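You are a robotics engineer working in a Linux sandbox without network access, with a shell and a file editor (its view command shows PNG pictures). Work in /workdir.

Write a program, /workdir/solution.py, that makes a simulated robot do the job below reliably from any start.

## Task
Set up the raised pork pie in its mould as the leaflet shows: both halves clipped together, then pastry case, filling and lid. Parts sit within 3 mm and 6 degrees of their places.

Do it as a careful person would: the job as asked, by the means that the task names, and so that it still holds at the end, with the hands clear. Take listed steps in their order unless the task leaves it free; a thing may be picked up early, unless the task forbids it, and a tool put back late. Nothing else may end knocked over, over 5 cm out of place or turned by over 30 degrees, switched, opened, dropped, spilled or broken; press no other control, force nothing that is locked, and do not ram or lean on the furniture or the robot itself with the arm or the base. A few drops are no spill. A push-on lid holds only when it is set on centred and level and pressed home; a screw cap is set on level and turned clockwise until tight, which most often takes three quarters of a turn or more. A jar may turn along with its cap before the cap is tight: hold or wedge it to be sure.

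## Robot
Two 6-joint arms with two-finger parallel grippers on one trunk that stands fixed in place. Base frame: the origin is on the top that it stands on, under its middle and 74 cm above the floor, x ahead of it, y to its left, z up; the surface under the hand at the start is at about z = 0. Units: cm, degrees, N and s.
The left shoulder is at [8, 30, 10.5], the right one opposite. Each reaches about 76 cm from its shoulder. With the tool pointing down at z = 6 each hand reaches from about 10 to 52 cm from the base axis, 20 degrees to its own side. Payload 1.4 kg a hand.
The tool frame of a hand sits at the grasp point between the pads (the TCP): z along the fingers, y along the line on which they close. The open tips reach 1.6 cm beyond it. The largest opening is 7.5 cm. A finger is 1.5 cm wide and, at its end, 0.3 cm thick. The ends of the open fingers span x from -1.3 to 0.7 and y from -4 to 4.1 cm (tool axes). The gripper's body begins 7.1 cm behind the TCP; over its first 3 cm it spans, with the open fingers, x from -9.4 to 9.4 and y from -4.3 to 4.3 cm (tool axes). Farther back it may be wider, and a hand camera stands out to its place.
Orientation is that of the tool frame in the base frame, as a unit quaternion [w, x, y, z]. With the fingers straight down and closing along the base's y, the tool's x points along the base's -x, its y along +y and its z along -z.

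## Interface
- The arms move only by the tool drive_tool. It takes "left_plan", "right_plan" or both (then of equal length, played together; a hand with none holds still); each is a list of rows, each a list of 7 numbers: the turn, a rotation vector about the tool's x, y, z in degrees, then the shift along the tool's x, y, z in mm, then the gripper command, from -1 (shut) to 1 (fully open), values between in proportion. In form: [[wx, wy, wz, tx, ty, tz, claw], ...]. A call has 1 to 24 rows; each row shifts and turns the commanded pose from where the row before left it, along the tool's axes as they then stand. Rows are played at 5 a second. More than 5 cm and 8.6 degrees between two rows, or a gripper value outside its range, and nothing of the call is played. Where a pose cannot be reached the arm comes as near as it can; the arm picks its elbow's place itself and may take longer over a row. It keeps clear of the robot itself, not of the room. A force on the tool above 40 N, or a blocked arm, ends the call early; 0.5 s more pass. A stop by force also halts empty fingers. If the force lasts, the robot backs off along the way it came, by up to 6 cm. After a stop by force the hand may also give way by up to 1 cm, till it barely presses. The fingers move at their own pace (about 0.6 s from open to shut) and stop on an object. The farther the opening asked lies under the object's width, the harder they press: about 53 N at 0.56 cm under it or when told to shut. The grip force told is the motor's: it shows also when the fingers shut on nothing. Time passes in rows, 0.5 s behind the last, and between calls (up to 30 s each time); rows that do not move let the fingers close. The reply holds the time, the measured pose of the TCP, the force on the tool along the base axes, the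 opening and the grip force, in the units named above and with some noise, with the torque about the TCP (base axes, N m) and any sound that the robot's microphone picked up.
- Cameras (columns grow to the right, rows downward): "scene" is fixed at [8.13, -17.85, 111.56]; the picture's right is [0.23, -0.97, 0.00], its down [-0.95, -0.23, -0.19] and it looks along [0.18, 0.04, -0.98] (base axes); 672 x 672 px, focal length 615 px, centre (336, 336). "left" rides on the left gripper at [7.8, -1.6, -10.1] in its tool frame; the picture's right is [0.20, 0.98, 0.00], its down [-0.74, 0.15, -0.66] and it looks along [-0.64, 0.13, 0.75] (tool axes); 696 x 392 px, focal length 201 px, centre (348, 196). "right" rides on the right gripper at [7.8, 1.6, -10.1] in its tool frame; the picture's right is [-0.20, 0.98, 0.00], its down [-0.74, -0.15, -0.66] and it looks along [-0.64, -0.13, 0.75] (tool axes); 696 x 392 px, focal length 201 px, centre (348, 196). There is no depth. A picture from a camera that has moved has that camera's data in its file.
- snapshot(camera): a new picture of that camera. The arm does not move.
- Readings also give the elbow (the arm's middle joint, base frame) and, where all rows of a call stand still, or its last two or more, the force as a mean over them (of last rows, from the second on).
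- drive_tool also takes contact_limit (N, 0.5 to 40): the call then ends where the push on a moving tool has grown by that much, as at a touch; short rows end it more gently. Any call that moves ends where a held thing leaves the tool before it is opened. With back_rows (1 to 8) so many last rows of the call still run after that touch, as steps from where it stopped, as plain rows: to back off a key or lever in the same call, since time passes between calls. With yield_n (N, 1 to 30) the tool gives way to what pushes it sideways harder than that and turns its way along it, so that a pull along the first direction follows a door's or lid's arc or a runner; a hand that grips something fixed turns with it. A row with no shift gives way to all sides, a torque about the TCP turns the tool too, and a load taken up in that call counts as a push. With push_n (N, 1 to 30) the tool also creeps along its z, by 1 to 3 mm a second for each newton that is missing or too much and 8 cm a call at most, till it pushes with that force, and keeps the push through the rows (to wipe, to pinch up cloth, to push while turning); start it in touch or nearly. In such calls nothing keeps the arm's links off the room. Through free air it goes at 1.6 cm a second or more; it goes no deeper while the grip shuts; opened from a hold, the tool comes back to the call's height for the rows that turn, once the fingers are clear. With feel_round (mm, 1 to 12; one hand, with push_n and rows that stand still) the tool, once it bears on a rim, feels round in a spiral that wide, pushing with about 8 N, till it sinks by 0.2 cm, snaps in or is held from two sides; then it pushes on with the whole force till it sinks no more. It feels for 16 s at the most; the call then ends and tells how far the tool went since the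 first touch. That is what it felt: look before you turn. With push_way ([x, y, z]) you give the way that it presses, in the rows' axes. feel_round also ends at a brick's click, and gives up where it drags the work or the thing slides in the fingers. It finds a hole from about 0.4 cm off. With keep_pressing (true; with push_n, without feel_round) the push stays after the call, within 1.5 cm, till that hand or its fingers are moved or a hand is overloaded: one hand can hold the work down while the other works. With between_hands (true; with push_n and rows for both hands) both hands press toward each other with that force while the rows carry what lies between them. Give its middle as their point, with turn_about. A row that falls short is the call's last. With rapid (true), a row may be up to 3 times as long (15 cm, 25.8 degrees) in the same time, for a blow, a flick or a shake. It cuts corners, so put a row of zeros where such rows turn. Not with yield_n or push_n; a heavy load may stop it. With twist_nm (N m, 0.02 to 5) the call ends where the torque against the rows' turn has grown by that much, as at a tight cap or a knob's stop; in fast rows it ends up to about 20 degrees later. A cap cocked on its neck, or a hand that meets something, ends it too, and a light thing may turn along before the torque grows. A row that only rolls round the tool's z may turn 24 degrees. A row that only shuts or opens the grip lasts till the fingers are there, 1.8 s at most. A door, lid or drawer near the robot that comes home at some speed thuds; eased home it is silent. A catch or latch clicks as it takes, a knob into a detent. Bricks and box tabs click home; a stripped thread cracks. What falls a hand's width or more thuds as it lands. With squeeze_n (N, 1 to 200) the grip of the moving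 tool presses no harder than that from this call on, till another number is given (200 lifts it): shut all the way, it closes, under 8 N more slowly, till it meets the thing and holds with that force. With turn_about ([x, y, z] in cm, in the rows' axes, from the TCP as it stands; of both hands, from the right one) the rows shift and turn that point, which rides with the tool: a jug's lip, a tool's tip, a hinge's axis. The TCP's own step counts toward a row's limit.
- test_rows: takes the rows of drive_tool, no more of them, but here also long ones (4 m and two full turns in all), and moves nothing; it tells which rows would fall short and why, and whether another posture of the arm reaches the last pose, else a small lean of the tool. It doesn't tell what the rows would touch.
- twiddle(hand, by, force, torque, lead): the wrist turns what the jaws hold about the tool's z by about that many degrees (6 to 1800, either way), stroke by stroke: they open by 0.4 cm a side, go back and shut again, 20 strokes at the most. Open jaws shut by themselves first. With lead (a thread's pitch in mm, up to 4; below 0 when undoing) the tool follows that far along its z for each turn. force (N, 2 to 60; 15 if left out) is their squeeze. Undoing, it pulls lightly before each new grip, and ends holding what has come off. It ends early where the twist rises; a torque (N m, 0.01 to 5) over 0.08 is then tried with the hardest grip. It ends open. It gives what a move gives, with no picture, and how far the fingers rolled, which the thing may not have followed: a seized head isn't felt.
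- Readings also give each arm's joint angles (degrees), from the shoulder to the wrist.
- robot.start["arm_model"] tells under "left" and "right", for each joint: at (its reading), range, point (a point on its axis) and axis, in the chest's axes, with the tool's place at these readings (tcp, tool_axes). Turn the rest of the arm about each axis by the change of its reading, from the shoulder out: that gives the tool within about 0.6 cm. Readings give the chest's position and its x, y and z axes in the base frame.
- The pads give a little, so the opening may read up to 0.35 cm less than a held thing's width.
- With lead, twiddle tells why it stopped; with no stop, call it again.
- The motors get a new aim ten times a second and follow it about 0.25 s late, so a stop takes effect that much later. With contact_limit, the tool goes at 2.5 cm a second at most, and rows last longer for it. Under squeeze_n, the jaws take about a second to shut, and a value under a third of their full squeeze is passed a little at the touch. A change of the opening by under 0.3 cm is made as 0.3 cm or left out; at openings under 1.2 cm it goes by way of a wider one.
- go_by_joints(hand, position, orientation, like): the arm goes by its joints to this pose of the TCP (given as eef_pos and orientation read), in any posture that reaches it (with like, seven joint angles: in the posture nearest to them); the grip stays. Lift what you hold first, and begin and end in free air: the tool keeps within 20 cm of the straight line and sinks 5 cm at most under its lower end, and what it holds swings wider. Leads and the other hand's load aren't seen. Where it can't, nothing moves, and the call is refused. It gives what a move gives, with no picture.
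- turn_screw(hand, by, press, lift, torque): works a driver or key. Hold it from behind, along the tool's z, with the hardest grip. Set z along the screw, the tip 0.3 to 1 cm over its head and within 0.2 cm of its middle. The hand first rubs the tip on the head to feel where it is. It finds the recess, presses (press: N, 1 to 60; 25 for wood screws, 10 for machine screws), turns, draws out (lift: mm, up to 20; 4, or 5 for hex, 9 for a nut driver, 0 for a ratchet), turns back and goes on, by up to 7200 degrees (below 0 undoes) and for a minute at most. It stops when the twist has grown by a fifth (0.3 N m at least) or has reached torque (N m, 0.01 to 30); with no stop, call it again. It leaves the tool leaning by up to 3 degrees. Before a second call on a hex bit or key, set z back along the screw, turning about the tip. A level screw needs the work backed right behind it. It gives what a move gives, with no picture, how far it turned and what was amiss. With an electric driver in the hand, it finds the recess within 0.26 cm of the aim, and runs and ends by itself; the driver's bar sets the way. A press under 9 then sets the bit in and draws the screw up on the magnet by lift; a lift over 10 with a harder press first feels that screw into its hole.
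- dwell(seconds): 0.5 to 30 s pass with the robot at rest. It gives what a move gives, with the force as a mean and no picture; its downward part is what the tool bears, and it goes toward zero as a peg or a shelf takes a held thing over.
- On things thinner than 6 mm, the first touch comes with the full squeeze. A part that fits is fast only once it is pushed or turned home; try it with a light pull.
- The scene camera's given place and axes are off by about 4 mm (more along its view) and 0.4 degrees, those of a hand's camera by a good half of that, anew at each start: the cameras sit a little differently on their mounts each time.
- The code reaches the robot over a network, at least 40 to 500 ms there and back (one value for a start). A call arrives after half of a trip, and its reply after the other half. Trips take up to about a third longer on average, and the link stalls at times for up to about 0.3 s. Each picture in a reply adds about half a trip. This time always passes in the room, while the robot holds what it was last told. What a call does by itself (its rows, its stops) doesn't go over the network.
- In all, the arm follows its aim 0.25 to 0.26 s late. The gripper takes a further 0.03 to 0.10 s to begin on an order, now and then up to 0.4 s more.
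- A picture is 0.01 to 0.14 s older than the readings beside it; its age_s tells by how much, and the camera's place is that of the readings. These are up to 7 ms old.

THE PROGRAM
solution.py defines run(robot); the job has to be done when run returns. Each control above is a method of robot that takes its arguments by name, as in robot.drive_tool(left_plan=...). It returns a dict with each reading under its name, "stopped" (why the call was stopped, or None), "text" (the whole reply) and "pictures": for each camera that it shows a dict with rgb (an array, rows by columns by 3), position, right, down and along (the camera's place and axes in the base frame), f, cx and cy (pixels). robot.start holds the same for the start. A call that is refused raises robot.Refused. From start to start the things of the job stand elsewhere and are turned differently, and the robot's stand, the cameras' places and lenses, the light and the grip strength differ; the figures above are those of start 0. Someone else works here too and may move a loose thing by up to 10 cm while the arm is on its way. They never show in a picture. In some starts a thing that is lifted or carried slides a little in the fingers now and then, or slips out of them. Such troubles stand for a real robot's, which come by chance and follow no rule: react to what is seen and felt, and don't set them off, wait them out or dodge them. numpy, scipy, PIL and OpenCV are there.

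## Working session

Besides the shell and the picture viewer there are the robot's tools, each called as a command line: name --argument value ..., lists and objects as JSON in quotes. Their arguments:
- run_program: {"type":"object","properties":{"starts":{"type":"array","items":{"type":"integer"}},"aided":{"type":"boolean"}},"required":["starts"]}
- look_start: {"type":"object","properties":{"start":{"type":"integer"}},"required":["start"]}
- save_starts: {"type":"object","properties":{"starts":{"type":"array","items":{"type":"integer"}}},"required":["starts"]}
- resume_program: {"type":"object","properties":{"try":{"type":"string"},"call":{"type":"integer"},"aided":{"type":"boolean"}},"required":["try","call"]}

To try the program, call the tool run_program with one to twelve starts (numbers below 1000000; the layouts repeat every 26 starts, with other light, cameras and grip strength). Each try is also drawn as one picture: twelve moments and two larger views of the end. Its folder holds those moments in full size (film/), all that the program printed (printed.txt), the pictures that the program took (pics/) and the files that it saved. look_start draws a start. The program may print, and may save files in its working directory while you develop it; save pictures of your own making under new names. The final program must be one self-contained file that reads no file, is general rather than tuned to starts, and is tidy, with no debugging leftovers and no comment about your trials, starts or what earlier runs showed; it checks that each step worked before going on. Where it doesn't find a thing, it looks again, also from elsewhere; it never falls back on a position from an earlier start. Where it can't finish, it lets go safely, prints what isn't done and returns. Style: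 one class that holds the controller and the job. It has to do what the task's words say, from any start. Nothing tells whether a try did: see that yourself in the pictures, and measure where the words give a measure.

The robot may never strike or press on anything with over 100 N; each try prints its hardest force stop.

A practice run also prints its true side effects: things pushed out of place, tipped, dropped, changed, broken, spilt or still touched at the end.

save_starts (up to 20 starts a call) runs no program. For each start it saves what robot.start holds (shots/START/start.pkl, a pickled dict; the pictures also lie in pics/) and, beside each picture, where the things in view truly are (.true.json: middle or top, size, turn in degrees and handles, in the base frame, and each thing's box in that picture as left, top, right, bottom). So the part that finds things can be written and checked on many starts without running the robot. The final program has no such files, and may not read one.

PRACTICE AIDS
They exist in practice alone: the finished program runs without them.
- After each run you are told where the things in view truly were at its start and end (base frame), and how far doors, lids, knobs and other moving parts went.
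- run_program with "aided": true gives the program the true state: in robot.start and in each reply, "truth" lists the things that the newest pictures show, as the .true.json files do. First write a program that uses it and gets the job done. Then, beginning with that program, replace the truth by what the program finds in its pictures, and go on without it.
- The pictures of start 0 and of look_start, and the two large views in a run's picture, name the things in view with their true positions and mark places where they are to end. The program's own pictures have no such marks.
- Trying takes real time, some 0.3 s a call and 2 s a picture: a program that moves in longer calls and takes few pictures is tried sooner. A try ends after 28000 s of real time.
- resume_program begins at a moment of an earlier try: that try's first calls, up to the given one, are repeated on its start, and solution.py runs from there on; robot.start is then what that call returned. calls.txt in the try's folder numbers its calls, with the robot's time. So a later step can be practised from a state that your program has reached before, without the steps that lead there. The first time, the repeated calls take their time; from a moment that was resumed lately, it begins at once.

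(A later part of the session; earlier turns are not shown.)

```bash
cd /workdir; cat src/e_move.py
```

```text
    # ------------------------------------------------------------ moving

    def play(self, hand, aims, **options):
        """Drives a hand through joint aims, a row for each."""
        aims, claw = np.clip(aims, JOINT_LOW + 1, JOINT_HIGH - 1), hand.opening / 3.75 - 1
        poses = [tool_at(hand.arm, aim) for aim in [hand.aim, *aims]]
        steps = [inv(before) @ after for before, after in zip(poses, poses[1:])]
        rows = [[*rotvec(step).tolist(), *(10 * step[:3, 3]).tolist(), claw] for step in steps]
        for first in range(0, len(rows), 24):
            try:
                reply = self.robot.drive_tool(**{hand.side + '_plan': rows[first:first + 24]},
                                              **options)
            except self.robot.Refused as refusal:
                raise Setback(f'a move was refused: {refusal}') from None
            hand.aim = aims[min(first + 24, len(aims)) - 1]
            for each in self.hands:
                self.take_readings(each, reply)
            stop = reply['stopped'] or ''
            if stop or 'short by' in reply['text']:
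                hand.aim = hand.read - hand.sag
            if hand.part and ('left the tool' in stop or hand.width < 0.5 * hand.grip.width):
                lost = self.leave_hand(hand)
                lost.pose, lost.dropped = None, True
                raise Setback(f'the {lost.kind.name} has slipped out')
            if 'left the tool' in stop:
                self.play(hand, aims[norm(aims - hand.aim).argmin():], **options)
                return
            if stop:
                raise Setback(f'a move was stopped: {stop}')

    @staticmethod
    def leave_hand(hand):
        """Notes that the held part has left the fingers here, and gives it."""
        part, hand.part = hand.part, None
        part.pose = part.left_at = hand.pose @ hand.hold
        part.fell = None
        return part

    def arrive(self, hand, aims, target, way, free):
        """Plays aims that bring joints to a target; in free air, notes how far off they stop."""
        steps, last = [], hand.aim
        for aim in aims + [aims[-1], aims[-1], aims[-1] - 0.5 * way * FRICTION]:
            distance, angle = apart(tool_at(hand.arm, last), tool_at(hand.arm, aim))
            steps += list(np.linspace(last, aim, 2 + int(max(distance / 4.4, angle / 7.6)))[1:])
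            last = aim
        self.play(hand, steps)
        if free:
            telling = (np.abs(way) > 0.95) & (aims[-1] > JOINT_LOW + 1) & (aims[-1] < JOINT_HIGH - 1)
            sag = hand.sag + 0.7 * telling * (hand.read - target)
            hand.sag = np.clip(sag, hand.usual_sag - 0.7, hand.usual_sag + 0.7)

    def glide(self, hand, *goals, pace=2.5, free=True, offset=None):
        """Moves the tool through poses at about `pace` cm a row, leading each joint's friction.

        On the way, the offset of the hand's readings goes over into the one that is given.
        """
        targets, leads, start = [], [], hand.pose
        for goal in goals:
            turn = joints_for(hand.arm, goal) - joints_for(hand.arm, start)
            distance, angle = apart(start, goal)
            shares = eased(max(distance, max(angle, *np.abs(turn)) / 1.9), pace,
                           1.15 if pace < 1.5 else 1.6)
            way = np.tanh(turn / 0.4)
            targets += [joints_for(hand.arm, pose)
                        for pose in poses_between(hand.arm, start, goal, shares)]
            leads += [way * FRICTION] * len(shares)
            start = goal
        offset = hand.offset if offset is None else offset
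        targets = targets - np.linspace(hand.offset, offset, len(targets))
        self.arrive(hand, list(targets - hand.sag + leads), targets[-1], way, free)
        self.locate(hand, tool_at(hand.arm, hand.read + offset))

    @staticmethod
    def key_points(hand, pose):
        """Where it matters with the tool at this pose: the held part's foot, or the fingertips."""
        if not hand.part:
            return apply(pose, [(1.5, 0, 1), (-2.5, 0, 1), (0, 2, 1), (0, -2, 1), (0, 0, -5)])
        long, wide, _ = hand.part.kind.mesh.size / 2
        points = [(long, 0, 0), (-long, 0, 0), (0, wide, 0), (0, -wide, 0), (0, 0, 6)]
        return apply(pose @ hand.hold, hand.part.kind.mesh.middle * (1, 1, 0) + points)

    def misses(self, hand, pose, goal, tolerance):
        """Errors of the key points, in tolerances; these are given as (level, height)."""
        errors = self.key_points(hand, goal) - self.key_points(hand, pose)
        return errors * np.outer((1, 1, 1, 1, 0.3), 1 / np.array(tolerance)[[0, 0, 1]])

    def joint_effects(self, hand, pose, tolerance=(1, 1)):
        """What a degree of each joint does to the key points, in tolerances."""
        joints = joints_for(hand.arm, pose)
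        return 10 * np.stack([self.misses(hand, pose, tool_at(hand.arm, joints + 0.1 * one), tolerance)
                              for one in np.eye(6)], axis=-1)

    def best_turn(self, hand, goal, tolerance, choices):
        """The turn of the first choice of joints that comes close to the goal, else of the last."""
        misses = self.misses(hand, hand.pose, goal, tolerance).ravel()
        effects = self.joint_effects(hand, hand.pose, tolerance).reshape(-1, 6)
        for joints in map(list, choices):
            turn = np.zeros(6)
            turn[joints] = np.linalg.lstsq(effects[:, joints], misses, rcond=None)[0]
            if norm((misses - effects @ turn).reshape(-1, 3)).max() < 0.6:
                break
        return turn

    def nudge(self, hand, turn, away=UP, free=True, run_up=RUN_UP):
        """Turns some joints a little. Each comes in from the side that lies `away` from harm.

        With no such side, they turn straight from where they are.
        """
        clearing = -turn if away is None else away @ self.joint_effects(hand, hand.pose)[:4].mean(0)
        way = np.where(clearing > 0.03, -1, 1) * (np.abs(turn) > 0.08)
        back = np.minimum(turn * way, 0) - RUN_UP - FRICTION
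        start = np.where((way != 0) & (turn * way < run_up), hand.read + way * back - hand.sag,
                         hand.aim)
        end = start + way * (np.maximum(way * (hand.read + turn - hand.sag - start), 0) + FRICTION)
        aims = [*np.linspace(hand.aim, start, 3)[1:],
                *np.linspace(start, end, 3 + int(np.abs(end - start).max() / 0.6))]
        self.arrive(hand, aims, hand.read + turn, way, free)

    def settle(self, hand, goal, tolerance, away=UP):
        """Brings the tool to a near pose by the readings, with as few joints as will do."""
        choices = sorted((joints for size in range(1, 7)
                          for joints in itertools.combinations(range(6), size)),
                         key=lambda joints: sum((3, 2, 2.5, 1, 1, 0.5)[i] for i in joints))
        for _ in range(3):
            if norm(self.misses(hand, hand.pose, goal, tolerance)).max() < 1:
                return
            self.nudge(hand, self.best_turn(hand, goal, tolerance, choices), away)

    def short_of(self, hand, goal, step, joints):
        """The pose from which these joints alone shift the key points by `step` to the goal."""
        turn = np.zeros(6)
        effects = self.joint_effects(hand, goal)[:4].mean(0)
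        turn[joints] = np.linalg.lstsq(effects[:, joints], step, rcond=0.1)[0]
        return tool_at(hand.arm, joints_for(hand.arm, goal) - turn)

    def dip(self, hand, depth, run_up=RUN_UP):
        """Lowers the tool by the shoulder alone, which keeps it from straying sideways."""
        turn = self.best_turn(hand, shift(z=-depth) @ hand.pose, (1, 0.02), [SHOULDER])
        self.nudge(hand, turn, free=False, run_up=run_up)

    def set_fingers(self, hand, opening, rows=2, **options):
        hand.opening = min(opening, 7.5)
        self.play(hand, [hand.aim] * rows, **options)

    # ------------------------------------------------------------ keeping clear

    def obstacles(self, hand, leave_out=()):
        """Points on everything that this hand has to keep clear of."""
        clouds = [apply(part.pose, part.kind.points) for part in self.standing(leave_out)]
        clouds += [apply(self.board, BOARD_POINTS), POLE_POINTS]
        other = self.other(hand)
        *links, tool = links_at(other.arm, other.read + other.offset)
        clouds += [apply(link, LINK_POINTS) for link in links[:2]] + [other.arm.foot + FOOT_POINTS]
        clouds.append(apply(tool @ shift(x=-1, z=-26), LINK_POINTS * (1.8, 1, 1)))
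        return np.vstack(clouds)

    def clearance(self, hand, tool, opening, obstacles):
        """The least gap between the hand and the obstacles, the top and the leaflet behind."""
        low, high = hand_boxes(opening)
        corners = apply(tool, np.vstack([np.where(pick, low, high)
                                         for pick in itertools.product((0, 1), repeat=3)]))
        along, behind, height = apply(inv(self.board), corners).T
        to_leaflet = (17.2 + 0.36 * height - behind)[np.abs(along) < 28].min(initial=3)
        elbow = links_at(hand.arm, joints_for(hand.arm, tool))[1][:3, 3]
        return min(box_gap(low, high, apply(inv(tool), obstacles)), to_leaflet,
                   (height - self.ground(corners)).min(), norm(elbow[:2]) - 9,
                   0.05 + 0.5 * self_gap(hand.arm, tool))

    def load_clearance(self, mesh, pose, obstacles):
        """The least gap between a carried part and the obstacles or the top."""
        corners = apply(pose, mesh.corners)
        low, high = mesh.corners.min(0, keepdims=True), mesh.corners.max(0, keepdims=True)
        return min(box_gap(low, high, apply(inv(pose), obstacles)),
                   (corners[:, 2] - self.ground(corners)).min())

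    def travel(self, hand, goal):
        """Goes to a pose over the lowest way that is clear."""
        obstacles, arm = self.obstacles(hand), hand.arm

        def raised(pose, height, radius=None):
            pose = shift(z=max(0, height - pose[2, 3])) @ pose
            if radius:
                pose[:2, 3] = arm.foot[:2] + radius * unit((pose[:3, 3] - arm.foot)[:2])
            return clear_of_itself(arm, pose)

        def room_along(way):
            least = math.inf
            for start, end in zip(way, way[1:]):
                shares = np.linspace(0, 1, 3 + int(np.dot(apart(start, end), (0.5, 0.12))))
                for pose in poses_between(arm, start, end, shares):
                    least = min(least, 1.3 + 0.2 * slack(arm, pose),
                                self.clearance(hand, pose, max(hand.width, hand.opening), obstacles))
                    if hand.part:
                        least = min(least, self.load_clearance(hand.mesh, pose @ hand.hold, obstacles))
                    if least < 0.3:
                        return least
            return least

        lowest, best, most = min(hand.pose[2, 3], goal[2, 3]) if hand.part else 12.5, None, 0.3
        for height, radius in itertools.product(np.arange(min(lowest, 25), 26, 1.5), (None, 27)):
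            way = [raised(hand.pose, height), raised(goal, height)]
            if radius:
                way[1:1] = raised(hand.pose, height, radius), raised(goal, height, radius)
            room = room_along(way)
            if room > most:
                best, most = [hand.pose, *way, goal], room
            if room > 1.2:
                break
        if best is None:
            raise Setback('there is no clear way')
        stops = [end for start, end in zip(best, best[1:]) if sum(apart(start, end)) > 0.1]
        if stops:
            self.sweep(hand, stops)

    def sweep(self, hand, stops):
        self.glide(hand, *stops, pace=2 if hand.part else 3.5,
                   offset=self.expected_offset(hand, stops[-1]))
        hand.usual_sag = hand.sag

    @staticmethod
    def expected_offset(hand, goal):
        """How the readings will be off at a far pose, by how they were off in like postures."""
        if not hand.sightings:
            return hand.offset
        read = joints_for(hand.arm, goal) - hand.offset
        reads, offsets, errors = map(np.array, zip(*hand.sightings))
        weights = (8 + norm((reads - read) * (1, 1, 1, 0.5, 0.5, 0.3))) ** -4
        pose = tool_at(hand.arm, read + np.average(offsets, 0, weights))
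        shifted = tool_at(hand.arm, read)[:3, 3] + np.average(errors, 0, weights)
        pose[:3, 3] = (pose[:3, 3] + shifted) / 2
        return joints_for(hand.arm, pose) - read

    @staticmethod
    def beside_foot(hand, bearing):
        """A pose high over the top, swung outward from straight ahead by the bearing."""
        turn = (0, 0, bearing * np.sign(hand.arm.foot[1]))
        return frame(hand.arm.foot, turn) @ shift(x=27, z=6) @ POINTING_DOWN

    def choose_berth(self, hand, view):
        """Finds where a parked arm hides least of the top from the scene camera."""
        spots = apply(self.board, [(x, y, 2) for x in range(-36, 37, 3) for y in range(-21, 22, 3)])

        def merit(bearing):
            covers = self.arm_covers(hand, joints_for(hand.arm, self.beside_foot(hand, bearing)))
            return in_sight(view, spots, covers).sum() - 0.01 * bearing

        hand.berth = self.beside_foot(hand, max((100, 115, 130), key=merit))

    def park(self, hand):
        if apart(hand.pose, hand.berth)[0] > 5:
            self.travel(hand, hand.berth)
```

```bash
cd /workdir; cat src/g_job.py
```

```text
    # ------------------------------------------------------------ handling

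    def approach(self, part):
        """Brings a hand over a part, and gives the take; or finds the part in place after all."""
        take = self.choose_take(part)
        for _ in range(4):
            hand, hover = self.lookout(part, take)
            self.park(self.other(hand))
            hand.opening = 7.5
            self.travel(hand, hover)
            self.inspect(hand, part)
            take = None if self.is_seated(part) else self.choose_take(part)
            if not take and self.is_down(part):
                part.placed = True
            if part.placed:
                return None
            if not take:
                self.give_up_on(part, 'cannot be reached')
            gap, angle = apart(hover, self.lookout(part, take)[1])
            if take.hand is hand and gap < 3.5 and angle < 35:
                hand.opening = take.grip.opening
                self.tried_grips.append(take.grip)
                return take
        raise Setback(f'the {part.kind.name} keeps moving')

    def pick(self, part, take):
        """Takes a part and lifts it."""
        hand = take.hand
        for height in (3, 0):
            goal = within_reach(hand.arm, self.backed_off(part.pose @ take.on_part, height), 0)
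            self.glide(hand, goal, pace=1.2)
            before = part.pose
            self.look(hand, self.on_its_own(part))
            if part.support < SURE or apart(before, part.pose)[0] > 1:
                raise Setback(f'the {part.kind.name} is not where it was')
        self.settle(hand, part.pose @ take.on_part, (0.2, 0.2))
        self.look(hand, self.on_its_own(part))
        if apart(hand.pose, part.pose @ take.on_part)[0] > 0.9:
            raise Setback('the hand cannot be lined up')
        self.close_on(hand, part, take.grip)
        self.glide(hand, within_reach(hand.arm, self.backed_off(hand.pose, 3), 0), pace=0.8)
        self.look(hand)

    def close_on(self, hand, part, grip):
        """Shuts the fingers, which centre the part between them, and checks their width."""
        sort = part.kind
        off = inv(hand.pose) @ part.pose @ grip.pose
        self.set_fingers(hand, 0, rows=8, squeeze_n=sort.squeeze)
        if not 0.68 * grip.width < hand.width < grip.width + 0.45:
            raise Setback(f'the fingers missed the {sort.name}')
        hand.part, hand.grip, hand.mesh, hand.support = part, grip, sort.mesh, 0
        hand.sunk = hand.bumped = part.put_in = False
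        hand.hold = hand.grasp = (frame(off[:3, 3] * (1, 0, 1), rotvec(off) * (0, 1, 0))
                                  @ inv(grip.pose))

    def let_go(self, hand, extra=1.2):
        """Opens the fingers a little round the part; higher up, if a rim is in their way."""
        self.leave_hand(hand)
        opening = min(max(hand.width, hand.grip.width) + extra, 7.5)
        self.set_fingers(hand, opening, rows=3)
        for _ in range(3):
            if hand.width < opening - 0.35:
                self.set_fingers(hand, hand.width - 0.4, rows=3)
                self.dip(hand, -0.6)
                self.set_fingers(hand, opening, rows=3)

    def line_up(self, hand, goal, tolerance, away=UP, moves=6):
        """Steers the tool to the pose that `goal` gives, looking after each move."""
        for _ in range(moves):
            if norm(self.misses(hand, hand.pose, goal(), tolerance)).max() < 1:
                return
            if norm(self.misses(hand, hand.pose, goal(), (0.5, 0.5))).max() > 1:
                self.glide(hand, goal(), pace=0.8)
            else:
                self.settle(hand, goal(), tolerance, away)
            self.watch_mould(hand)
        if norm(self.misses(hand, hand.pose, goal(), tolerance)).max() > 4:
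            raise Setback('the hand cannot be lined up')

    def height_over(self, hand, goal):
        """How far the held part's foot is above where it would be with the tool at the goal."""
        return (self.key_points(hand, hand.pose) - self.key_points(hand, goal))[:4, 2].mean()

    def put_aside(self, hand):
        """Stands the held part on the board, to be taken in another way, or else puts it back."""
        part = hand.part
        release = self.good_stopover(part, hand, hand.grip, hand.hold)
        if release is None:
            release = part.pose
        self.travel(hand, within_reach(hand.arm, shift(z=2.5) @ release @ inv(hand.hold)))
        self.look(hand)
        self.glide(hand, within_reach(hand.arm, shift(z=0.7) @ release @ inv(hand.hold), 0), pace=0.6)
        self.look(hand)
        points = apply(hand.pose @ hand.hold, part.kind.points)
        by_its_ends = abs(hand.pose[2, 1]) > 0.6
        gap = 0.15 if by_its_ends else 0.3 if part.kind is FILLING else -0.05
        self.dip(hand, (points[:, 2] - self.ground(points)).min() - gap)
        if by_its_ends:
            self.let_go(hand, 0.7)
            self.glide(hand, within_reach(hand.arm, self.drawn_back(hand.pose), 0), pace=0.4)
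        else:
            self.let_go(hand)
        part.pose = self.at_rest(part.kind, levelled(part.pose, 0) if tilt(part.pose) < 45 else part.pose)
        self.glide(hand, within_reach(hand.arm, shift(z=3.5) @ hand.pose), pace=1)

    def slide_in(self, hand, tool):
        """Feels for the plate beside a half's place, then swings the half in by the wrist."""
        outward = (tool() @ hand.hold)[:3, 1]
        for gap in (0.8, 1.4):
            self.line_up(hand, lambda: self.short_of(hand, tool(z=0.6), -gap * outward, WRIST),
                         (0.25, 0.15), outward + UP)
            for press in (0.25, 0.45):
                self.dip(hand, self.height_over(hand, tool()) + press)
                floor = self.height_over(hand, tool())
                if floor < 0.2:
                    break
            self.dip(hand, -0.2)
            if floor < 0.3:  # any higher, it has met the boss
                break
            self.watch_mould(hand)
        for press in (0.05, 0.15, 0.25):
            goal = tool(y=-press - 0.1 * len(self.placed(HALF)), z=floor + 0.2)
            self.nudge(hand, self.best_turn(hand, goal, (0.1, 0.5), [WRIST]), outward, free=False)
            self.watch_mould(hand)
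            flanges = apply(inv(tool() @ hand.hold) @ hand.pose @ hand.hold, [(6, 0, 0), (-6, 0, 0)])
            if flanges[:, 1].max() < 0.13 and abs(flanges[:, 0].mean()) < 0.2:
                break
        self.dip(hand, max(0.15, self.height_over(hand, tool(z=floor)) + 0.1), run_up=0)

    def lower_in(self, hand, tool):
        """Finds the mouth of the held part's place with a short dip, then takes it down."""
        sort = hand.part.kind
        out, probe = 0.25 * (sort is CLIP), sort.mouth - 0.6
        for x, y in ((0, 0), (0, 0), (0.12, 0), (-0.12, 0), (0, 0.1), (0, -0.1)):
            self.line_up(hand, lambda: self.short_of(hand, tool(out + x, y, sort.mouth), -0.6 * UP,
                                                     SHOULDER), (sort.leeway, 0.2))
            self.dip(hand, self.height_over(hand, tool(z=probe)))
            hand.bumped = True
            self.watch_mould(hand)
            if self.height_over(hand, tool(z=probe)) < 0.3:
                break
            self.dip(hand, -0.7)
            self.watch_mould(hand)
        else:
            raise Setback(f'the {sort.name} does not go in')
        hand.sunk, drop = True, self.drop_of(hand)
        for height in np.linspace(probe, drop, 1 + max(1, round((probe - drop) / 1.8)))[1:]:
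            self.glide(hand, tool(out, 0, height), pace=0.4, free=False)
            self.watch_mould(hand)
            if self.height_over(hand, tool(z=height)) > 0.5:
                raise Setback(f'the {sort.name} sticks on its way down')

    @staticmethod
    def drop_of(hand):
        """How high over its place the held part is trimmed: the fingers stay out of any rim."""
        sort = hand.part.kind
        if sort not in (CASE, FILLING):
            return sort.drop
        return sort.mouth + 0.4 - apply(inv(hand.hold), FINGERTIPS)[:, 2].min()

    def held_place(self, hand, x=0.0, z=0.0):
        """The tool's pose with the held part so far from the leaflet's place for it."""
        place = self.place_near(hand.part.kind, hand.pose @ hand.hold)
        return place @ shift(x, 0, z) @ inv(hand.hold)

    def trim(self, hand):
        """Steers a part that is all but down by the wrist alone, which shoves nothing far.

        A clip is pushed a little too far inward, so that the flanges stop it.
        """
        for _ in range(5):
            goal = self.held_place(hand, -0.08 * (hand.part.kind is CLIP), self.drop_of(hand))
            if self.height_over(hand, goal) < -0.2:
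                self.dip(hand, self.height_over(hand, goal))
            elif norm(self.misses(hand, hand.pose, goal, (0.11, 9))).max() > 1:
                turn = self.best_turn(hand, goal, (0.1, 1), [WRIST])
                self.nudge(hand, turn, away=None, free=False, run_up=0)
            else:
                return
            self.watch_mould(hand)

    def seat(self, hand, planned):
        """Carries the held part to its place."""
        part, sort = hand.part, hand.part.kind

        def tool(x=0.0, y=0.0, z=0.0):
            seat = min(self.seats(part), key=lambda seat: apart(seat, planned)[1])
            return seat @ shift(x, y, z) @ inv(hand.hold)

        def above():
            pose = tool(y=1.1, z=6.4) if sort is HALF else tool(z=sort.mouth + 1.5)
            return within_reach(hand.arm, pose)

        self.travel(hand, above())
        self.watch_mould(hand, anew=True)
        if self.base.support < SURE:
            self.survey()
            self.travel(hand, above())
            self.watch_mould(hand, anew=True)
        self.line_up(hand, above, (0.4, 0.5) if sort is HALF else (1, 1))
        if sort is HALF:
            self.slide_in(hand, tool)
        else:
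            self.lower_in(hand, tool)

    def true_up(self, part, take):
        """Shuts the fingers just where a part belongs, which pushes it there from close by."""
        hand = take.hand

        def goal():
            return self.place_near(part.kind, part.pose) @ take.on_part

        for height in (3, 0):
            self.glide(hand, within_reach(hand.arm, self.backed_off(goal(), height), 0), pace=1)
            self.watch_mould(hand)
        self.line_up(hand, goal, (0.1, 0.25))
        self.close_on(hand, part, take.grip)
        hand.sunk = True
        self.watch_mould(hand)

    def centre_filling(self, hand):
        """Pinches the rim of the case, whose soft wall then pushes the filling to the middle."""
        def goal():
            place = self.place_near(FILLING, hand.pose @ inv(hand.grip.pose))
            return shift(z=1.85) @ place @ hand.grip.pose

        self.set_fingers(hand, 7.5, rows=3)
        self.glide(hand, goal(), pace=0.8)
        self.watch_mould(hand)
        self.line_up(hand, goal, (0.12, 0.12), moves=4)
        self.set_fingers(hand, 0, rows=8, squeeze_n=CASE.squeeze)
        self.set_fingers(hand, 7.5, rows=3)

    def draw_off(self, hand, part):
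        """Lifts the empty hand off a part, and looks at it."""
        self.glide(hand, within_reach(hand.arm, self.backed_off(hand.pose, 4), 0), pace=1)
        return self.inspect(hand, part)

    def leave_in_place(self, hand):
        """Lets go of a part that is in its place, and checks it and the parts before it."""
        part, sort = hand.part, hand.part.kind
        if sort is not HALF:
            self.trim(hand)
        if sort in (CLIP, LID):
            self.dip(hand, max(0.1, self.height_over(hand, self.held_place(hand)) + 0.05), run_up=0)
        self.let_go(hand)
        if sort is LID:  # its soft chimney may have sat nearer to one finger; both now centre it
            for opening in (hand.grip.width + 0.05, hand.opening):
                self.set_fingers(hand, opening, rows=5)
        part.pose, part.put_in = levelled(part.pose, self.place_near(sort, part.pose)[2, 3]), True
        view = self.draw_off(hand, part)
        for _ in range(2 * (sort is FILLING)):
            if self.is_down(part) and abs((inv(self.base.pose) @ part.pose)[1, 3]) > 0.14:
                self.centre_filling(hand)
                view = self.draw_off(hand, part)
        for other in self.placed(HALF) + self.placed(CLIP):
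            self.check_unmoved(view, other)
        if not self.is_seated(part):
            print('The {} is {:.1f} cm and {:.0f} degrees off its place.'.format(
                sort.name, *self.misfit(part)))
            part.doubts += 1

    def check_unmoved(self, view, part):
        """Has a placed part looked at again if it seems to have been pushed away."""
        self.focus(view, [part])
        found = self.seated_fit(view, part)
        if found.support > 0.35 and found.shown > 0.3:
            part.pose = found.pose
            if not self.is_near_place(part, (0.35 + 0.1 * part.doubts, 6)):
                part.placed, part.doubts = False, part.doubts + 1

    def is_seated(self, part):
        """Counts a part as placed if it is near enough; each correction makes it more lenient."""
        leniency = 1 + 0.25 * max(0, part.doubts - 1)
        if self.is_near_place(part, leniency * np.array(part.kind.tolerance)):
            part.placed, self.tried_grips = True, []
        return part.placed

    # ------------------------------------------------------------ the steps

    def get_bearings(self):
        """Finds the board roughly, to move the arms clear of it, and then again in full view."""
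        view = self.scene_view(anew=True)
        for hand in self.hands:
            self.choose_berth(hand, view)
            self.park(hand)
        self.scene_view(anew=True)

    def survey(self):
        for hand in self.hands:
            self.park(hand)
        self.take_stock(self.scene_view())

    def hunches(self, part):
        """Where to look first for a part that is missing after it left the hand."""
        if part.left_at is None:
            return []
        poses = self.seats(part) if part.put_in or part.kind in FOODS else []
        fallen = self.at_rest(part.kind, levelled(part.left_at, 0))
        poses.insert(len(poses) * (norm((fallen - self.base.pose)[:2, 3]) < 6), fallen)
        return [pose for pose in poses if not self.is_mirage(part.kind, pose)]

    def hunt(self, part):
        """Looks for a missing part with the arms elsewhere: from above, and from the hands.

        A hand is rolled a quarter turn, so that its wide picture takes in the arm's own foot.
        """
        for hand, bearing in itertools.product(self.hands, (50, 0, -50)):
            self.park(self.other(hand))
            self.travel(hand, self.beside_foot(hand, bearing) @ spin(z=90))
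            self.take_stock(self.scene_view())
            if part.pose is None:
                found = self.search(self.look(hand), part, hand.pose[:3, 3], 25)
                part.pose = found.pose if found and found.rating >= 0.4 else None
            if part.pose is not None:
                return
        self.mirages.clear()
        if part is not self.base and part.put_in:
            print(f'The {part.kind.name} was let go in its place, and shows nowhere else.')
            part.pose, part.placed, part.doubts = self.seats(part)[0], True, 2
        raise Setback(f'the {part.kind.name} is not in sight')

    def to_do(self):
        return [part for part in self.parts if not part.placed]

    def next_part(self):
        """The first part that is not in place, or its twin while that one gives trouble."""
        twins = [part for part in self.to_do() if part.kind is self.to_do()[0].kind]
        return min(twins, key=lambda part: part.tries // 4)

    def empty_hands(self):
        for hand in self.hands:
            if hand.part:
                self.put_aside(hand)

    def step(self):
        """Takes the next part to its place, or to where it can be taken there from."""
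        self.empty_hands()
        self.survey()
        if not self.to_do():
            return
        part = self.next_part()
        if self.base.pose is None:
            self.hunt(self.base)
        if part.pose is None:
            part.pose = next(iter(self.hunches(part)), None)
        if part.pose is None:
            self.hunt(part)
        take = self.approach(part)
        if take and self.can_be_trued(part):
            self.true_up(part, take)
            self.leave_in_place(take.hand)
        elif take:
            self.pick(part, take)
            if take.seat is not None:
                self.fit_in(take)

    def fit_in(self, take):
        """Seats the held part. A mishap may shift halves that are not yet held by the case."""
        try:
            self.seat(take.hand, take.seat)
        except Setback:
            if not self.placed(CASE) and norm((take.hand.pose - self.base.pose)[:2, 3]) < 10:
                for half in self.placed(HALF):
                    half.placed = False
            raise
        self.leave_in_place(take.hand)

    def back_off(self):
        """Lifts the hands clear after a setback."""
        for hand in self.hands:
            if not hand.part and hand.opening == 0:
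                self.set_fingers(hand, hand.width + 1.2)
            if hand.pose[2, 3] < 14:
                way = UP if abs(hand.pose[2, 1]) > 0.6 else self.way_out(hand.pose)
                lifted = frame((6 if hand.part else 4) * way) @ hand.pose
                self.glide(hand, within_reach(hand.arm, lifted, 0), pace=0.8)
            hand.sunk = False

    def set_down(self):
        """Lowers what is still held straight down, as far as there is room, and lets it go."""
        for hand in self.hands:
            if hand.part:
                obstacles, goal = self.obstacles(hand), hand.pose
                while min(self.load_clearance(hand.mesh, goal @ hand.hold, obstacles),
                          self.clearance(hand, goal, hand.width + 1.2, obstacles)) > 0.4:
                    goal = shift(z=-0.2) @ goal
                self.glide(hand, within_reach(hand.arm, goal, 0), pace=0.8)
                self.let_go(hand)
        self.back_off()

    def attempt(self, action):
        """Does something; after a setback, backs off and gives False."""
        try:
            action()
            return True
        except Setback as setback:
            print(f'Setback: {setback}.')
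            if action != self.back_off:
                self.attempt(self.back_off)
            return False

    def insist(self, action):
        return any(self.attempt(action) for _ in range(3))

    def run(self):
        self.insist(self.get_bearings)
        while self.board is not None and self.to_do() and self.next_part().tries < 12:
            self.next_part().tries += 1
            self.attempt(self.step)
            if not self.to_do():
                self.insist(self.survey)
        if self.board is not None and self.to_do():
            if not self.insist(self.empty_hands):
                self.insist(self.set_down)
            self.insist(self.survey)
        left = ', '.join(part.kind.name for part in self.to_do())
        print(f'Not in place: {left}.' if left else 'The pie is set up.')


def run(robot):
    PieMaker(robot).run()
```

```bash
cd /workdir; cat src/f_plan.py; cat src/a_geometry.py
```

```text
    # ------------------------------------------------------------ planning

    def placed(self, sort):
        return [part for part in self.parts if part.kind is sort and part.placed]

    def middle_of(self, poses):
        """The mean place and heading of things that lie in line with the base, at its foot."""
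        poses = [inv(self.base.pose) @ pose for pose in poses]
        turn = np.mean([(heading(pose) + 90) % 180 - 90 for pose in poses])
        return self.base.pose @ frame(np.mean(poses, axis=0)[:3, 3] * (1, 1, 0), (0, 0, turn))

    def seats(self, part):
        """The poses at which a part goes in, given how the parts before it stand."""
        sort = part.kind
        guides = self.placed(HALF) if sort in (CLIP, CASE) else [self.base] + (
            self.placed(HALF) * 2 if sort is HALF else self.placed(CASE))
        middle = self.middle_of([guide.pose for guide in guides or [self.base]])
        seats = [middle @ spin(z=turn) @ PLACES[sort.name] for turn in (0, 180)]
        rivals = [other for other in self.standing([part])
                  if other.kind is sort and self.is_at_mould(other)]
        return [seat for seat in seats if all(apart(seat, other.pose)[1] > 90 for other in rivals)]

    def place_near(self, sort, pose):
        """The leaflet's place for a thing that is near it."""
        return min((self.base.pose @ spin(z=turn) @ PLACES[sort.name] for turn in (0, 180)),
                   key=lambda place: apart(place, pose)[1])

    def misfit(self, part):
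        """How far a part's middle is from its place, and how far it is turned."""
        middle = frame(part.kind.mesh.middle)
        return apart(self.place_near(part.kind, part.pose) @ middle, part.pose @ middle)

    @staticmethod
    def strain(hand, poses, margin):
        """A cost for working near the joints' limits; infinite within the margin of one."""
        least = math.inf
        for pose in poses:
            least = min(least, slack(hand.arm, pose))
            if least < margin:
                return math.inf
        return 25 / (least + 1)

    def seat_strain(self, hand, sort, hold, seat, margin=5):
        heights = (sort.mouth + 0.8, sort.drop)
        return self.strain(hand, (shift(z=up) @ seat @ inv(hold) for up in heights), margin)

    @staticmethod
    def way_out(tool):
        """The steepest way up along the faces of the fingers."""
        return unit(UP - tool[2, 1] * tool[:3, 1])

    def backed_off(self, tool, distance):
        return frame(distance * self.way_out(tool)) @ tool

    @staticmethod
    def drawn_back(tool):
        """A tool that lies on its side, drawn level off what it has held."""
        return frame(-4 * unit(tool[:3, 2] * (1, 1, 0))) @ tool

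    def takes(self, pose, grips, margin=5, rolls=(0, -7, 7, -14, 14)):
        """The reachable ways to take hold of a part at this pose, the best first."""
        takes = []
        for hand, grip in itertools.product(self.hands, grips):
            for roll in rolls:
                on_part = grip.pose @ frame((0, 0, 1), (roll, 0, 0)) @ shift(z=-1)
                tool = pose @ on_part
                if tool[2, 2] > -0.4:
                    break
                cost = self.strain(hand, (tool, self.backed_off(tool, 2.5)), margin)
                if cost < math.inf:
                    cost += grip.cost + (roll / 3) ** 2 + sum(grip is one for one in self.tried_grips)
                    takes.append(Record(hand=hand, grip=grip, on_part=on_part, cost=cost))
                    break
        return sorted(takes, key=lambda take: take.cost)

    def has_room(self, hand, tool, opening, obstacles, gap=0.3):
        return all(self.clearance(hand, self.backed_off(tool, up), opening, obstacles) > gap
                   for up in (0, 2.5))

    def ways_to_seat(self, part, pose, margin=5, **choice):
        """The takes from which the part can go straight to a seat, the best first."""
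        sort, seats, ways = part.kind, self.seats(part), []
        for take in self.takes(pose, sort.grips, margin, **choice):
            for seat in seats:
                hold = inv(take.grip.pose)
                cost = take.cost + self.seat_strain(take.hand, sort, hold, seat, margin)
                if cost < math.inf:
                    ways.append(Record(**{**vars(take), 'cost': cost, 'seat': seat}))
        return sorted(ways, key=lambda way: way.cost)

    def free_spots(self, part, obstacles):
        """Places on the board where the part can stand for a while, the roomiest first."""
        spots = apply(self.board, [(x, y, BOARD_TOP) for x in range(-24, 25, 3)
                                   for y in range(-12, 13, 3)])
        upright = obstacles[(obstacles[:, 2] > BOARD_TOP + 0.2) & (obstacles[:, 2] < 12), :2]
        room = np.array([norm(upright - spot[:2]).min() for spot in spots])
        return [spots[i] for i in np.argsort(-room) if room[i] > part.kind.mesh.size[1] / 2 + 1.5]

    def stopovers(self, part, hand, grip, hold):
        """Poses to stand a held part at, each with the pose to let it go at."""
        sort, obstacles = part.kind, self.obstacles(hand, [part])
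        upright = obstacles[obstacles[:, 2] > BOARD_TOP + 0.2]
        low, high = sort.mesh.corners.min(0, keepdims=True), sort.mesh.corners.max(0, keepdims=True)
        by_its_ends = grip.rest is None and abs(hold[1, 2]) > 0.8
        lean = -math.copysign(sort.topple, hold[2, 1]) if by_its_ends else 0
        extra, gap = (0.7, 0.1) if by_its_ends else (2, 0.4 if grip.rest is None else 0.1)
        stance = (np.eye(4) if grip.rest is None else grip.rest) @ frame(-sort.mesh.middle)
        stance[2, 3] -= apply(stance, sort.mesh.corners)[:, 2].min()
        for spot, yaw in itertools.product(self.free_spots(part, obstacles), range(0, 360, 20)):
            rest = frame(spot, (0, 0, yaw)) @ stance
            release = rest @ spin(x=lean)
            release[2, 3] += spot[2] + 0.2 * by_its_ends - apply(release, sort.mesh.corners)[:, 2].min()
            tool = release @ inv(hold)
            leaving = shift(z=2) @ (self.drawn_back(tool) if by_its_ends else tool)
            if (self.strain(hand, (tool, shift(z=2) @ tool), 7) < math.inf
                    and slack(hand.arm, leaving) > 2
                    and self.on_level_ground(sort, rest, 0.8 if sort is HALF else 1.8)
                    and box_gap(low, high, apply(inv(rest), upright)) > 1.5
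                    and self.has_room(hand, tool, grip.width + extra, obstacles, gap)):
                yield rest, release

    def on_level_ground(self, sort, pose, margin):
        spokes = sort.mesh.corners - sort.mesh.middle
        points = sort.mesh.corners + margin * unit(spokes * (1, 1, 0))
        return np.ptp(self.ground(apply(pose, points))) == 0

    def is_roomy(self, take, pose, obstacles, gap=0.3):
        return self.has_room(take.hand, pose @ take.on_part, take.grip.opening,
                             obstacles[take.hand.side], gap)

    def straight_way(self, part, pose, obstacles, **choice):
        """The best take from which a part at this pose can go straight to a seat, or None."""
        sort = part.kind
        for way in self.ways_to_seat(part, pose, **choice):
            tool = shift(z=sort.drop) @ way.seat @ way.grip.pose
            if self.is_roomy(way, pose, obstacles) and self.clearance(
                    way.hand, tool, way.grip.width + 0.8, obstacles[way.hand.side]) > 0.05:
                return way
        return None

    def good_stopover(self, part, hand, grip, hold):
        """A pose to let the held part go at, from which it can be taken to its seat; or None."""
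        obstacles = {each.side: self.obstacles(each, [part]) for each in self.hands}
        for rest, release in self.stopovers(part, hand, grip, hold):
            if (self.straight_way(part, rest, obstacles, margin=8, rolls=(0,)) if grip.rest is None
                    else any(self.is_roomy(take, rest, obstacles, 0.1)
                             for take in self.takes(rest, part.kind.lying_grips, 12, (0,)))):
                return release
        return None

    def tell_ends_apart(self, part):
        """Takes a lying part to have fallen away from where it stood, or else off the board."""
        centre = apply(part.pose, part.kind.centre)
        if part.fell is None and part.left_at is not None:
            part.fell = unit(centre - apply(part.left_at, part.kind.mesh.middle * (1, 1, 0)))
        elif part.fell is None:
            place = apply(inv(self.board), centre)[:2]
            axis = np.argmax(np.abs(place) - (28, 14))
            part.fell = self.board[:3, axis] * np.sign(place[axis])
        poses = [part.pose @ twin @ flip for twin in part.kind.twins for flip in part.kind.flips]
        part.pose = max(poses, key=lambda pose: pose[:3, 2] @ part.fell + 2 * pose[2, 1])
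        part.fell = part.pose[:3, 2]

    def stands_plainly(self, part):
        """Whether it is sure how a part stands. The filling's outline tells little of its tilt."""
        return part.kind is not FILLING or (is_flat(part.pose)
                                            and self.on_level_ground(FILLING, part.pose, 0.8))

    def can_be_trued(self, part):
        """Whether fingers can push a part home. A half that is perched or offset is lifted anew."""
        if not self.is_down(part):
            return False
        along, _, up = (inv(self.place_near(part.kind, part.pose)) @ part.pose)[:3, 3]
        return part.kind is not HALF or bool(self.placed(CLIP)) or (abs(along) < 0.3 and up < 0.2)

    def truing_take(self, part, obstacles):
        """The take at a part's place whose fingers best push it there as they shut; or None."""
        place = self.place_near(part.kind, part.pose)
        error = apply(part.pose - place, part.kind.centre)
        takes = [take for take in self.takes(place, part.kind.grips, rolls=(0,))
                 if self.is_roomy(take, place, obstacles, 0.1)]

        def cost(take):
            askew = norm(np.cross(error, (place @ take.on_part)[:3, 1]))
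            return take.cost + 30 * askew + 0.15 * apart(take.hand.pose, place)[0]

        return min(takes, default=None, key=cost)

    def choose_take(self, part):
        """How to take a part: for its seat if that can be, else for a stopover; or None."""
        sort = part.kind
        obstacles = {hand.side: self.obstacles(hand, [part]) for hand in self.hands}
        if self.can_be_trued(part):
            return self.truing_take(part, obstacles)
        if tilt(part.pose) > 55:
            self.tell_ends_apart(part)
            grips = sort.lying_grips + sort.turning_grips
        else:
            way = self.stands_plainly(part) and self.straight_way(part, part.pose, obstacles)
            if way:
                return way
            grips = sort.grips + sort.spare_grips
        for margin, gap in ((5, 0.2), (2, 0.05)):
            for take in self.takes(part.pose, grips, margin):
                if self.is_roomy(take, part.pose, obstacles, gap) and self.good_stopover(
                        part, take.hand, take.grip, inv(take.grip.pose)) is not None:
                    take.seat = None
                    return take
        return None

    def lookout(self, part, take):
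        """The hand to look at a part with, and its pose: over the take, if there is one."""
        if take:
            hand, pose = take.hand, self.backed_off(part.pose @ take.on_part, 6)
        else:
            centre = apply(part.pose, part.kind.centre)
            hand = min(self.hands, key=lambda hand: norm(centre - hand.arm.foot))
            x, y, _ = centre - hand.arm.foot
            pose = (frame(hand.arm.foot, (0, 0, math.degrees(math.atan2(y, x))))
                    @ shift(x=np.clip(math.hypot(x, y), 20, 52), z=2) @ POINTING_DOWN)
        return hand, clear_of_itself(hand.arm, pose)

"""Sets up a raised pork pie: two mould halves, two clips, pastry case, filling and lid.

Things are found by laying the outlines of their shapes on the edges in the pictures. Each
picture from a hand also locates that hand over the red board, which corrects the arm's
readings. Lengths are in cm, angles in degrees, and a pose is a 4 x 4 matrix.
"""
import itertools
import math
from types import SimpleNamespace as Record

import cv2
import numpy as np
from scipy.spatial import ConvexHull
from scipy.spatial.transform import Rotation


# ---------------------------------------------------------------- poses

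UP = np.array([0, 0, 1.0])


def rot(vector):
    return cv2.Rodrigues(np.radians(np.asarray(vector, float)))[0]


def rotvec(pose):
    return np.degrees(Rotation.from_matrix(pose[:3, :3]).as_rotvec())


def frame(position=(0, 0, 0), turn=None):
    pose = np.eye(4)
    pose[:3, 3] = position
    if turn is not None:
        pose[:3, :3] = rot(turn)
    return pose


def spin(x=0, y=0, z=0):
    return frame(turn=(x, y, z))


def shift(x=0, y=0, z=0):
    return frame((x, y, z))


def inv(pose):
    inverse = np.eye(4)
    inverse[:3, :3] = pose[:3, :3].T
    inverse[:3, 3] = -pose[:3, :3].T @ pose[:3, 3]
    return inverse


def apply(pose, points):
    return np.asarray(points) @ pose[:3, :3].T + pose[:3, 3]


def norm(vectors):
    return np.linalg.norm(vectors, axis=-1)


def unit(vectors):
    return vectors / (norm(vectors)[..., None] + 1e-12)


def turned_about(pose, point, turn):
    """The pose turned by a rotation vector of the room about a point of the room."""
    return frame(point, turn) @ frame(-np.asarray(point)) @ pose


def swung(pose, point, start, end):
    """The pose turned about a point, so that one direction of the room goes over into another."""
    axis = np.cross(start, end)
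    return turned_about(pose, point, unit(axis) * math.degrees(math.atan2(norm(axis), start @ end)))


def apart(first, second):
    """Distance and angle between two poses."""
    step = inv(first) @ second
    return norm(step[:3, 3]), norm(rotvec(step))


def heading(pose):
    return math.degrees(math.atan2(pose[1, 0], pose[0, 0]))


def tilt(pose):
    return math.degrees(math.acos(np.clip(pose[2, 2], -1, 1)))


def levelled(pose, height):
    return frame((*pose[:2, 3], height), (0, 0, heading(pose)))


def laid_flat(pose, point):
    """The pose turned about a point till the steepest of its axes is vertical."""
    axis = np.abs(pose[2, :3]).argmax()
    return swung(pose, point, pose[:3, axis] * np.sign(pose[2, axis]), UP)


def is_flat(pose):
    return np.abs(pose[2, :3]).max() > math.cos(math.radians(1.5))


def ramp(value, low, high):
    return np.clip((value - low) / (high - low), 0, 1)


def square_grid(half, step):
    marks = np.arange(-half, half + step / 2, step)
    return np.array([(x, y, 0) for x in marks for y in marks])


def eased(length, pace, braking):
    """Shares of a way, in steps up to `pace` long that grow from a creep and shrink to one."""
    for count in itertools.count(2):
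        steps = np.minimum(pace, 0.25 * np.minimum(1.7 ** np.arange(count),
                                                   braking ** np.arange(count)[::-1]))
        if steps.sum() >= length:
            return np.cumsum(steps) / steps.sum()


# ---------------------------------------------------------------- arms

# Joints: turret, shoulder, elbow, wrist pitch, wrist side, wrist roll.
JOINT_LOW = np.array([-140, -80, 28, -88, -88, -118.0])
JOINT_HIGH = np.array([140, 110, 170, 88, 88, 118.0])
FRICTION = np.array([0.27, 0.5, 0.55, 0.35, 0.3, 0.4])  # how far a joint trails its aim
RUN_UP = 0.6  # a joint that sticks makes no turn shorter than this
SHOULDER, WRIST = [1], [3, 4, 5]
POINTING_DOWN = np.diag([-1.0, 1, -1, 1])


def arm_geometry(start, side):
    model = start['arm_model'][side]
    points = np.array(model['point']) + start['chest position']
    tool = frame(np.array(model['tcp']) + start['chest position'])
    tool[:3, :3] = np.array(model['tool_axes']).T
    roll_axis = np.array(model['axis'][6])
    wrist = points[6] + roll_axis * ((points[5] - points[6]) @ roll_axis)
    upper, fore = points[3] - points[1], points[4] - points[3]
    return Record(foot=np.r_[points[0, :2], points[1, 2]], out=norm((points[1] - points[0])[:2]),
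                  upper=norm(upper), fore=norm(fore), link=norm(wrist - points[4]),
                  bend=math.degrees(math.acos(unit(upper) @ unit(fore))) - model['at'][3],
                  wrist=apply(inv(tool), wrist))


def joints_for(arm, pose):
    """Joint angles for a pose of the tool; out of reach, the elbow comes out past its limit."""
    x, y, z = (pose[:3, :3] @ arm.wrist + pose[:3, 3] - arm.foot).tolist()
    turret = math.atan2(y, x)
    c, s = math.cos(turret), math.sin(turret)
    radial, sideways, up = (np.array([[c, s, 0], [-s, c, 0], [0, 0, 1]]) @ pose[:3, :3]).tolist()
    pitch = (math.atan2(radial[2], up[2]) + 0.5) % math.tau - 0.5
    c, s = math.cos(pitch), math.sin(pitch)
    side = -math.asin(max(-1, min(1, sideways[2])))
    roll = math.atan2(s * up[1] - c * radial[1], c * radial[0] - s * up[0])
    reach, rise = math.hypot(x, y) - arm.out - arm.link * s, z - arm.link * c
    fold = (reach ** 2 + rise ** 2 - arm.upper ** 2 - arm.fore ** 2) / (2 * arm.upper * arm.fore)
    fold = math.acos(max(-1, min(1, fold)))
    shoulder = math.atan2(reach, rise) - math.atan2(
        arm.fore * math.sin(fold), arm.upper + arm.fore * math.cos(fold))
    elbow = fold - math.radians(arm.bend)
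    return np.degrees([turret, shoulder, elbow, pitch - shoulder - elbow, side, roll])


def links_at(arm, joints):
    """Frames of the upper arm, forearm, wrist link and tool."""
    upper = frame(arm.foot, (0, 0, joints[0])) @ frame((arm.out, 0, 0), (0, joints[1], 0))
    fore = upper @ frame((0, 0, arm.upper), (0, joints[2] + arm.bend, 0))
    link = fore @ frame((0, 0, arm.fore), (0, joints[3] - arm.bend, 0))
    wrist = link @ frame((0, 0, arm.link), (joints[4], 0, 0)) @ spin(z=joints[5])
    return upper, fore, link, wrist @ frame(-arm.wrist)


def tool_at(arm, joints):
    return links_at(arm, joints)[-1]


def slack(arm, pose):
    """How far the joint nearest to a limit is from it at this pose."""
    joints = joints_for(arm, pose)
    return min((joints - JOINT_LOW).min(), (JOINT_HIGH - joints).min())


def within_reach(arm, pose, margin=3):
    """The pose, leaning away from the arm's foot as far as it takes to reach it."""
    turret = math.radians(joints_for(arm, pose)[0])
    axis = np.array([math.sin(turret), -math.cos(turret), 0])
    best, most = pose, -math.inf
    for lean in range(0, 46, 3):
        leaning = turned_about(pose, pose[:3, 3], lean * axis)
        spare = slack(arm, leaning)
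        if spare > most + 0.5 or spare >= margin:
            best, most = leaning, spare
        if spare >= margin:
            break
    return best


def poses_between(arm, start, end, shares):
    """Poses on the way: the tool swings round the arm's foot and turns as the joints do."""
    ends = []
    for pose in (start, end):
        x, y, z = pose[:3, 3] - arm.foot
        ends.append(np.r_[math.atan2(y, x), math.hypot(x, y), z, joints_for(arm, pose)])
    poses = []
    for share in shares:
        bearing, radius, height, *joints = ends[0] + share * (ends[1] - ends[0])
        pose = tool_at(arm, joints)
        pose[:3, 3] = arm.foot + (radius * math.cos(bearing), radius * math.sin(bearing), height)
        poses.append(within_reach(arm, pose, margin=0))
    return poses
```

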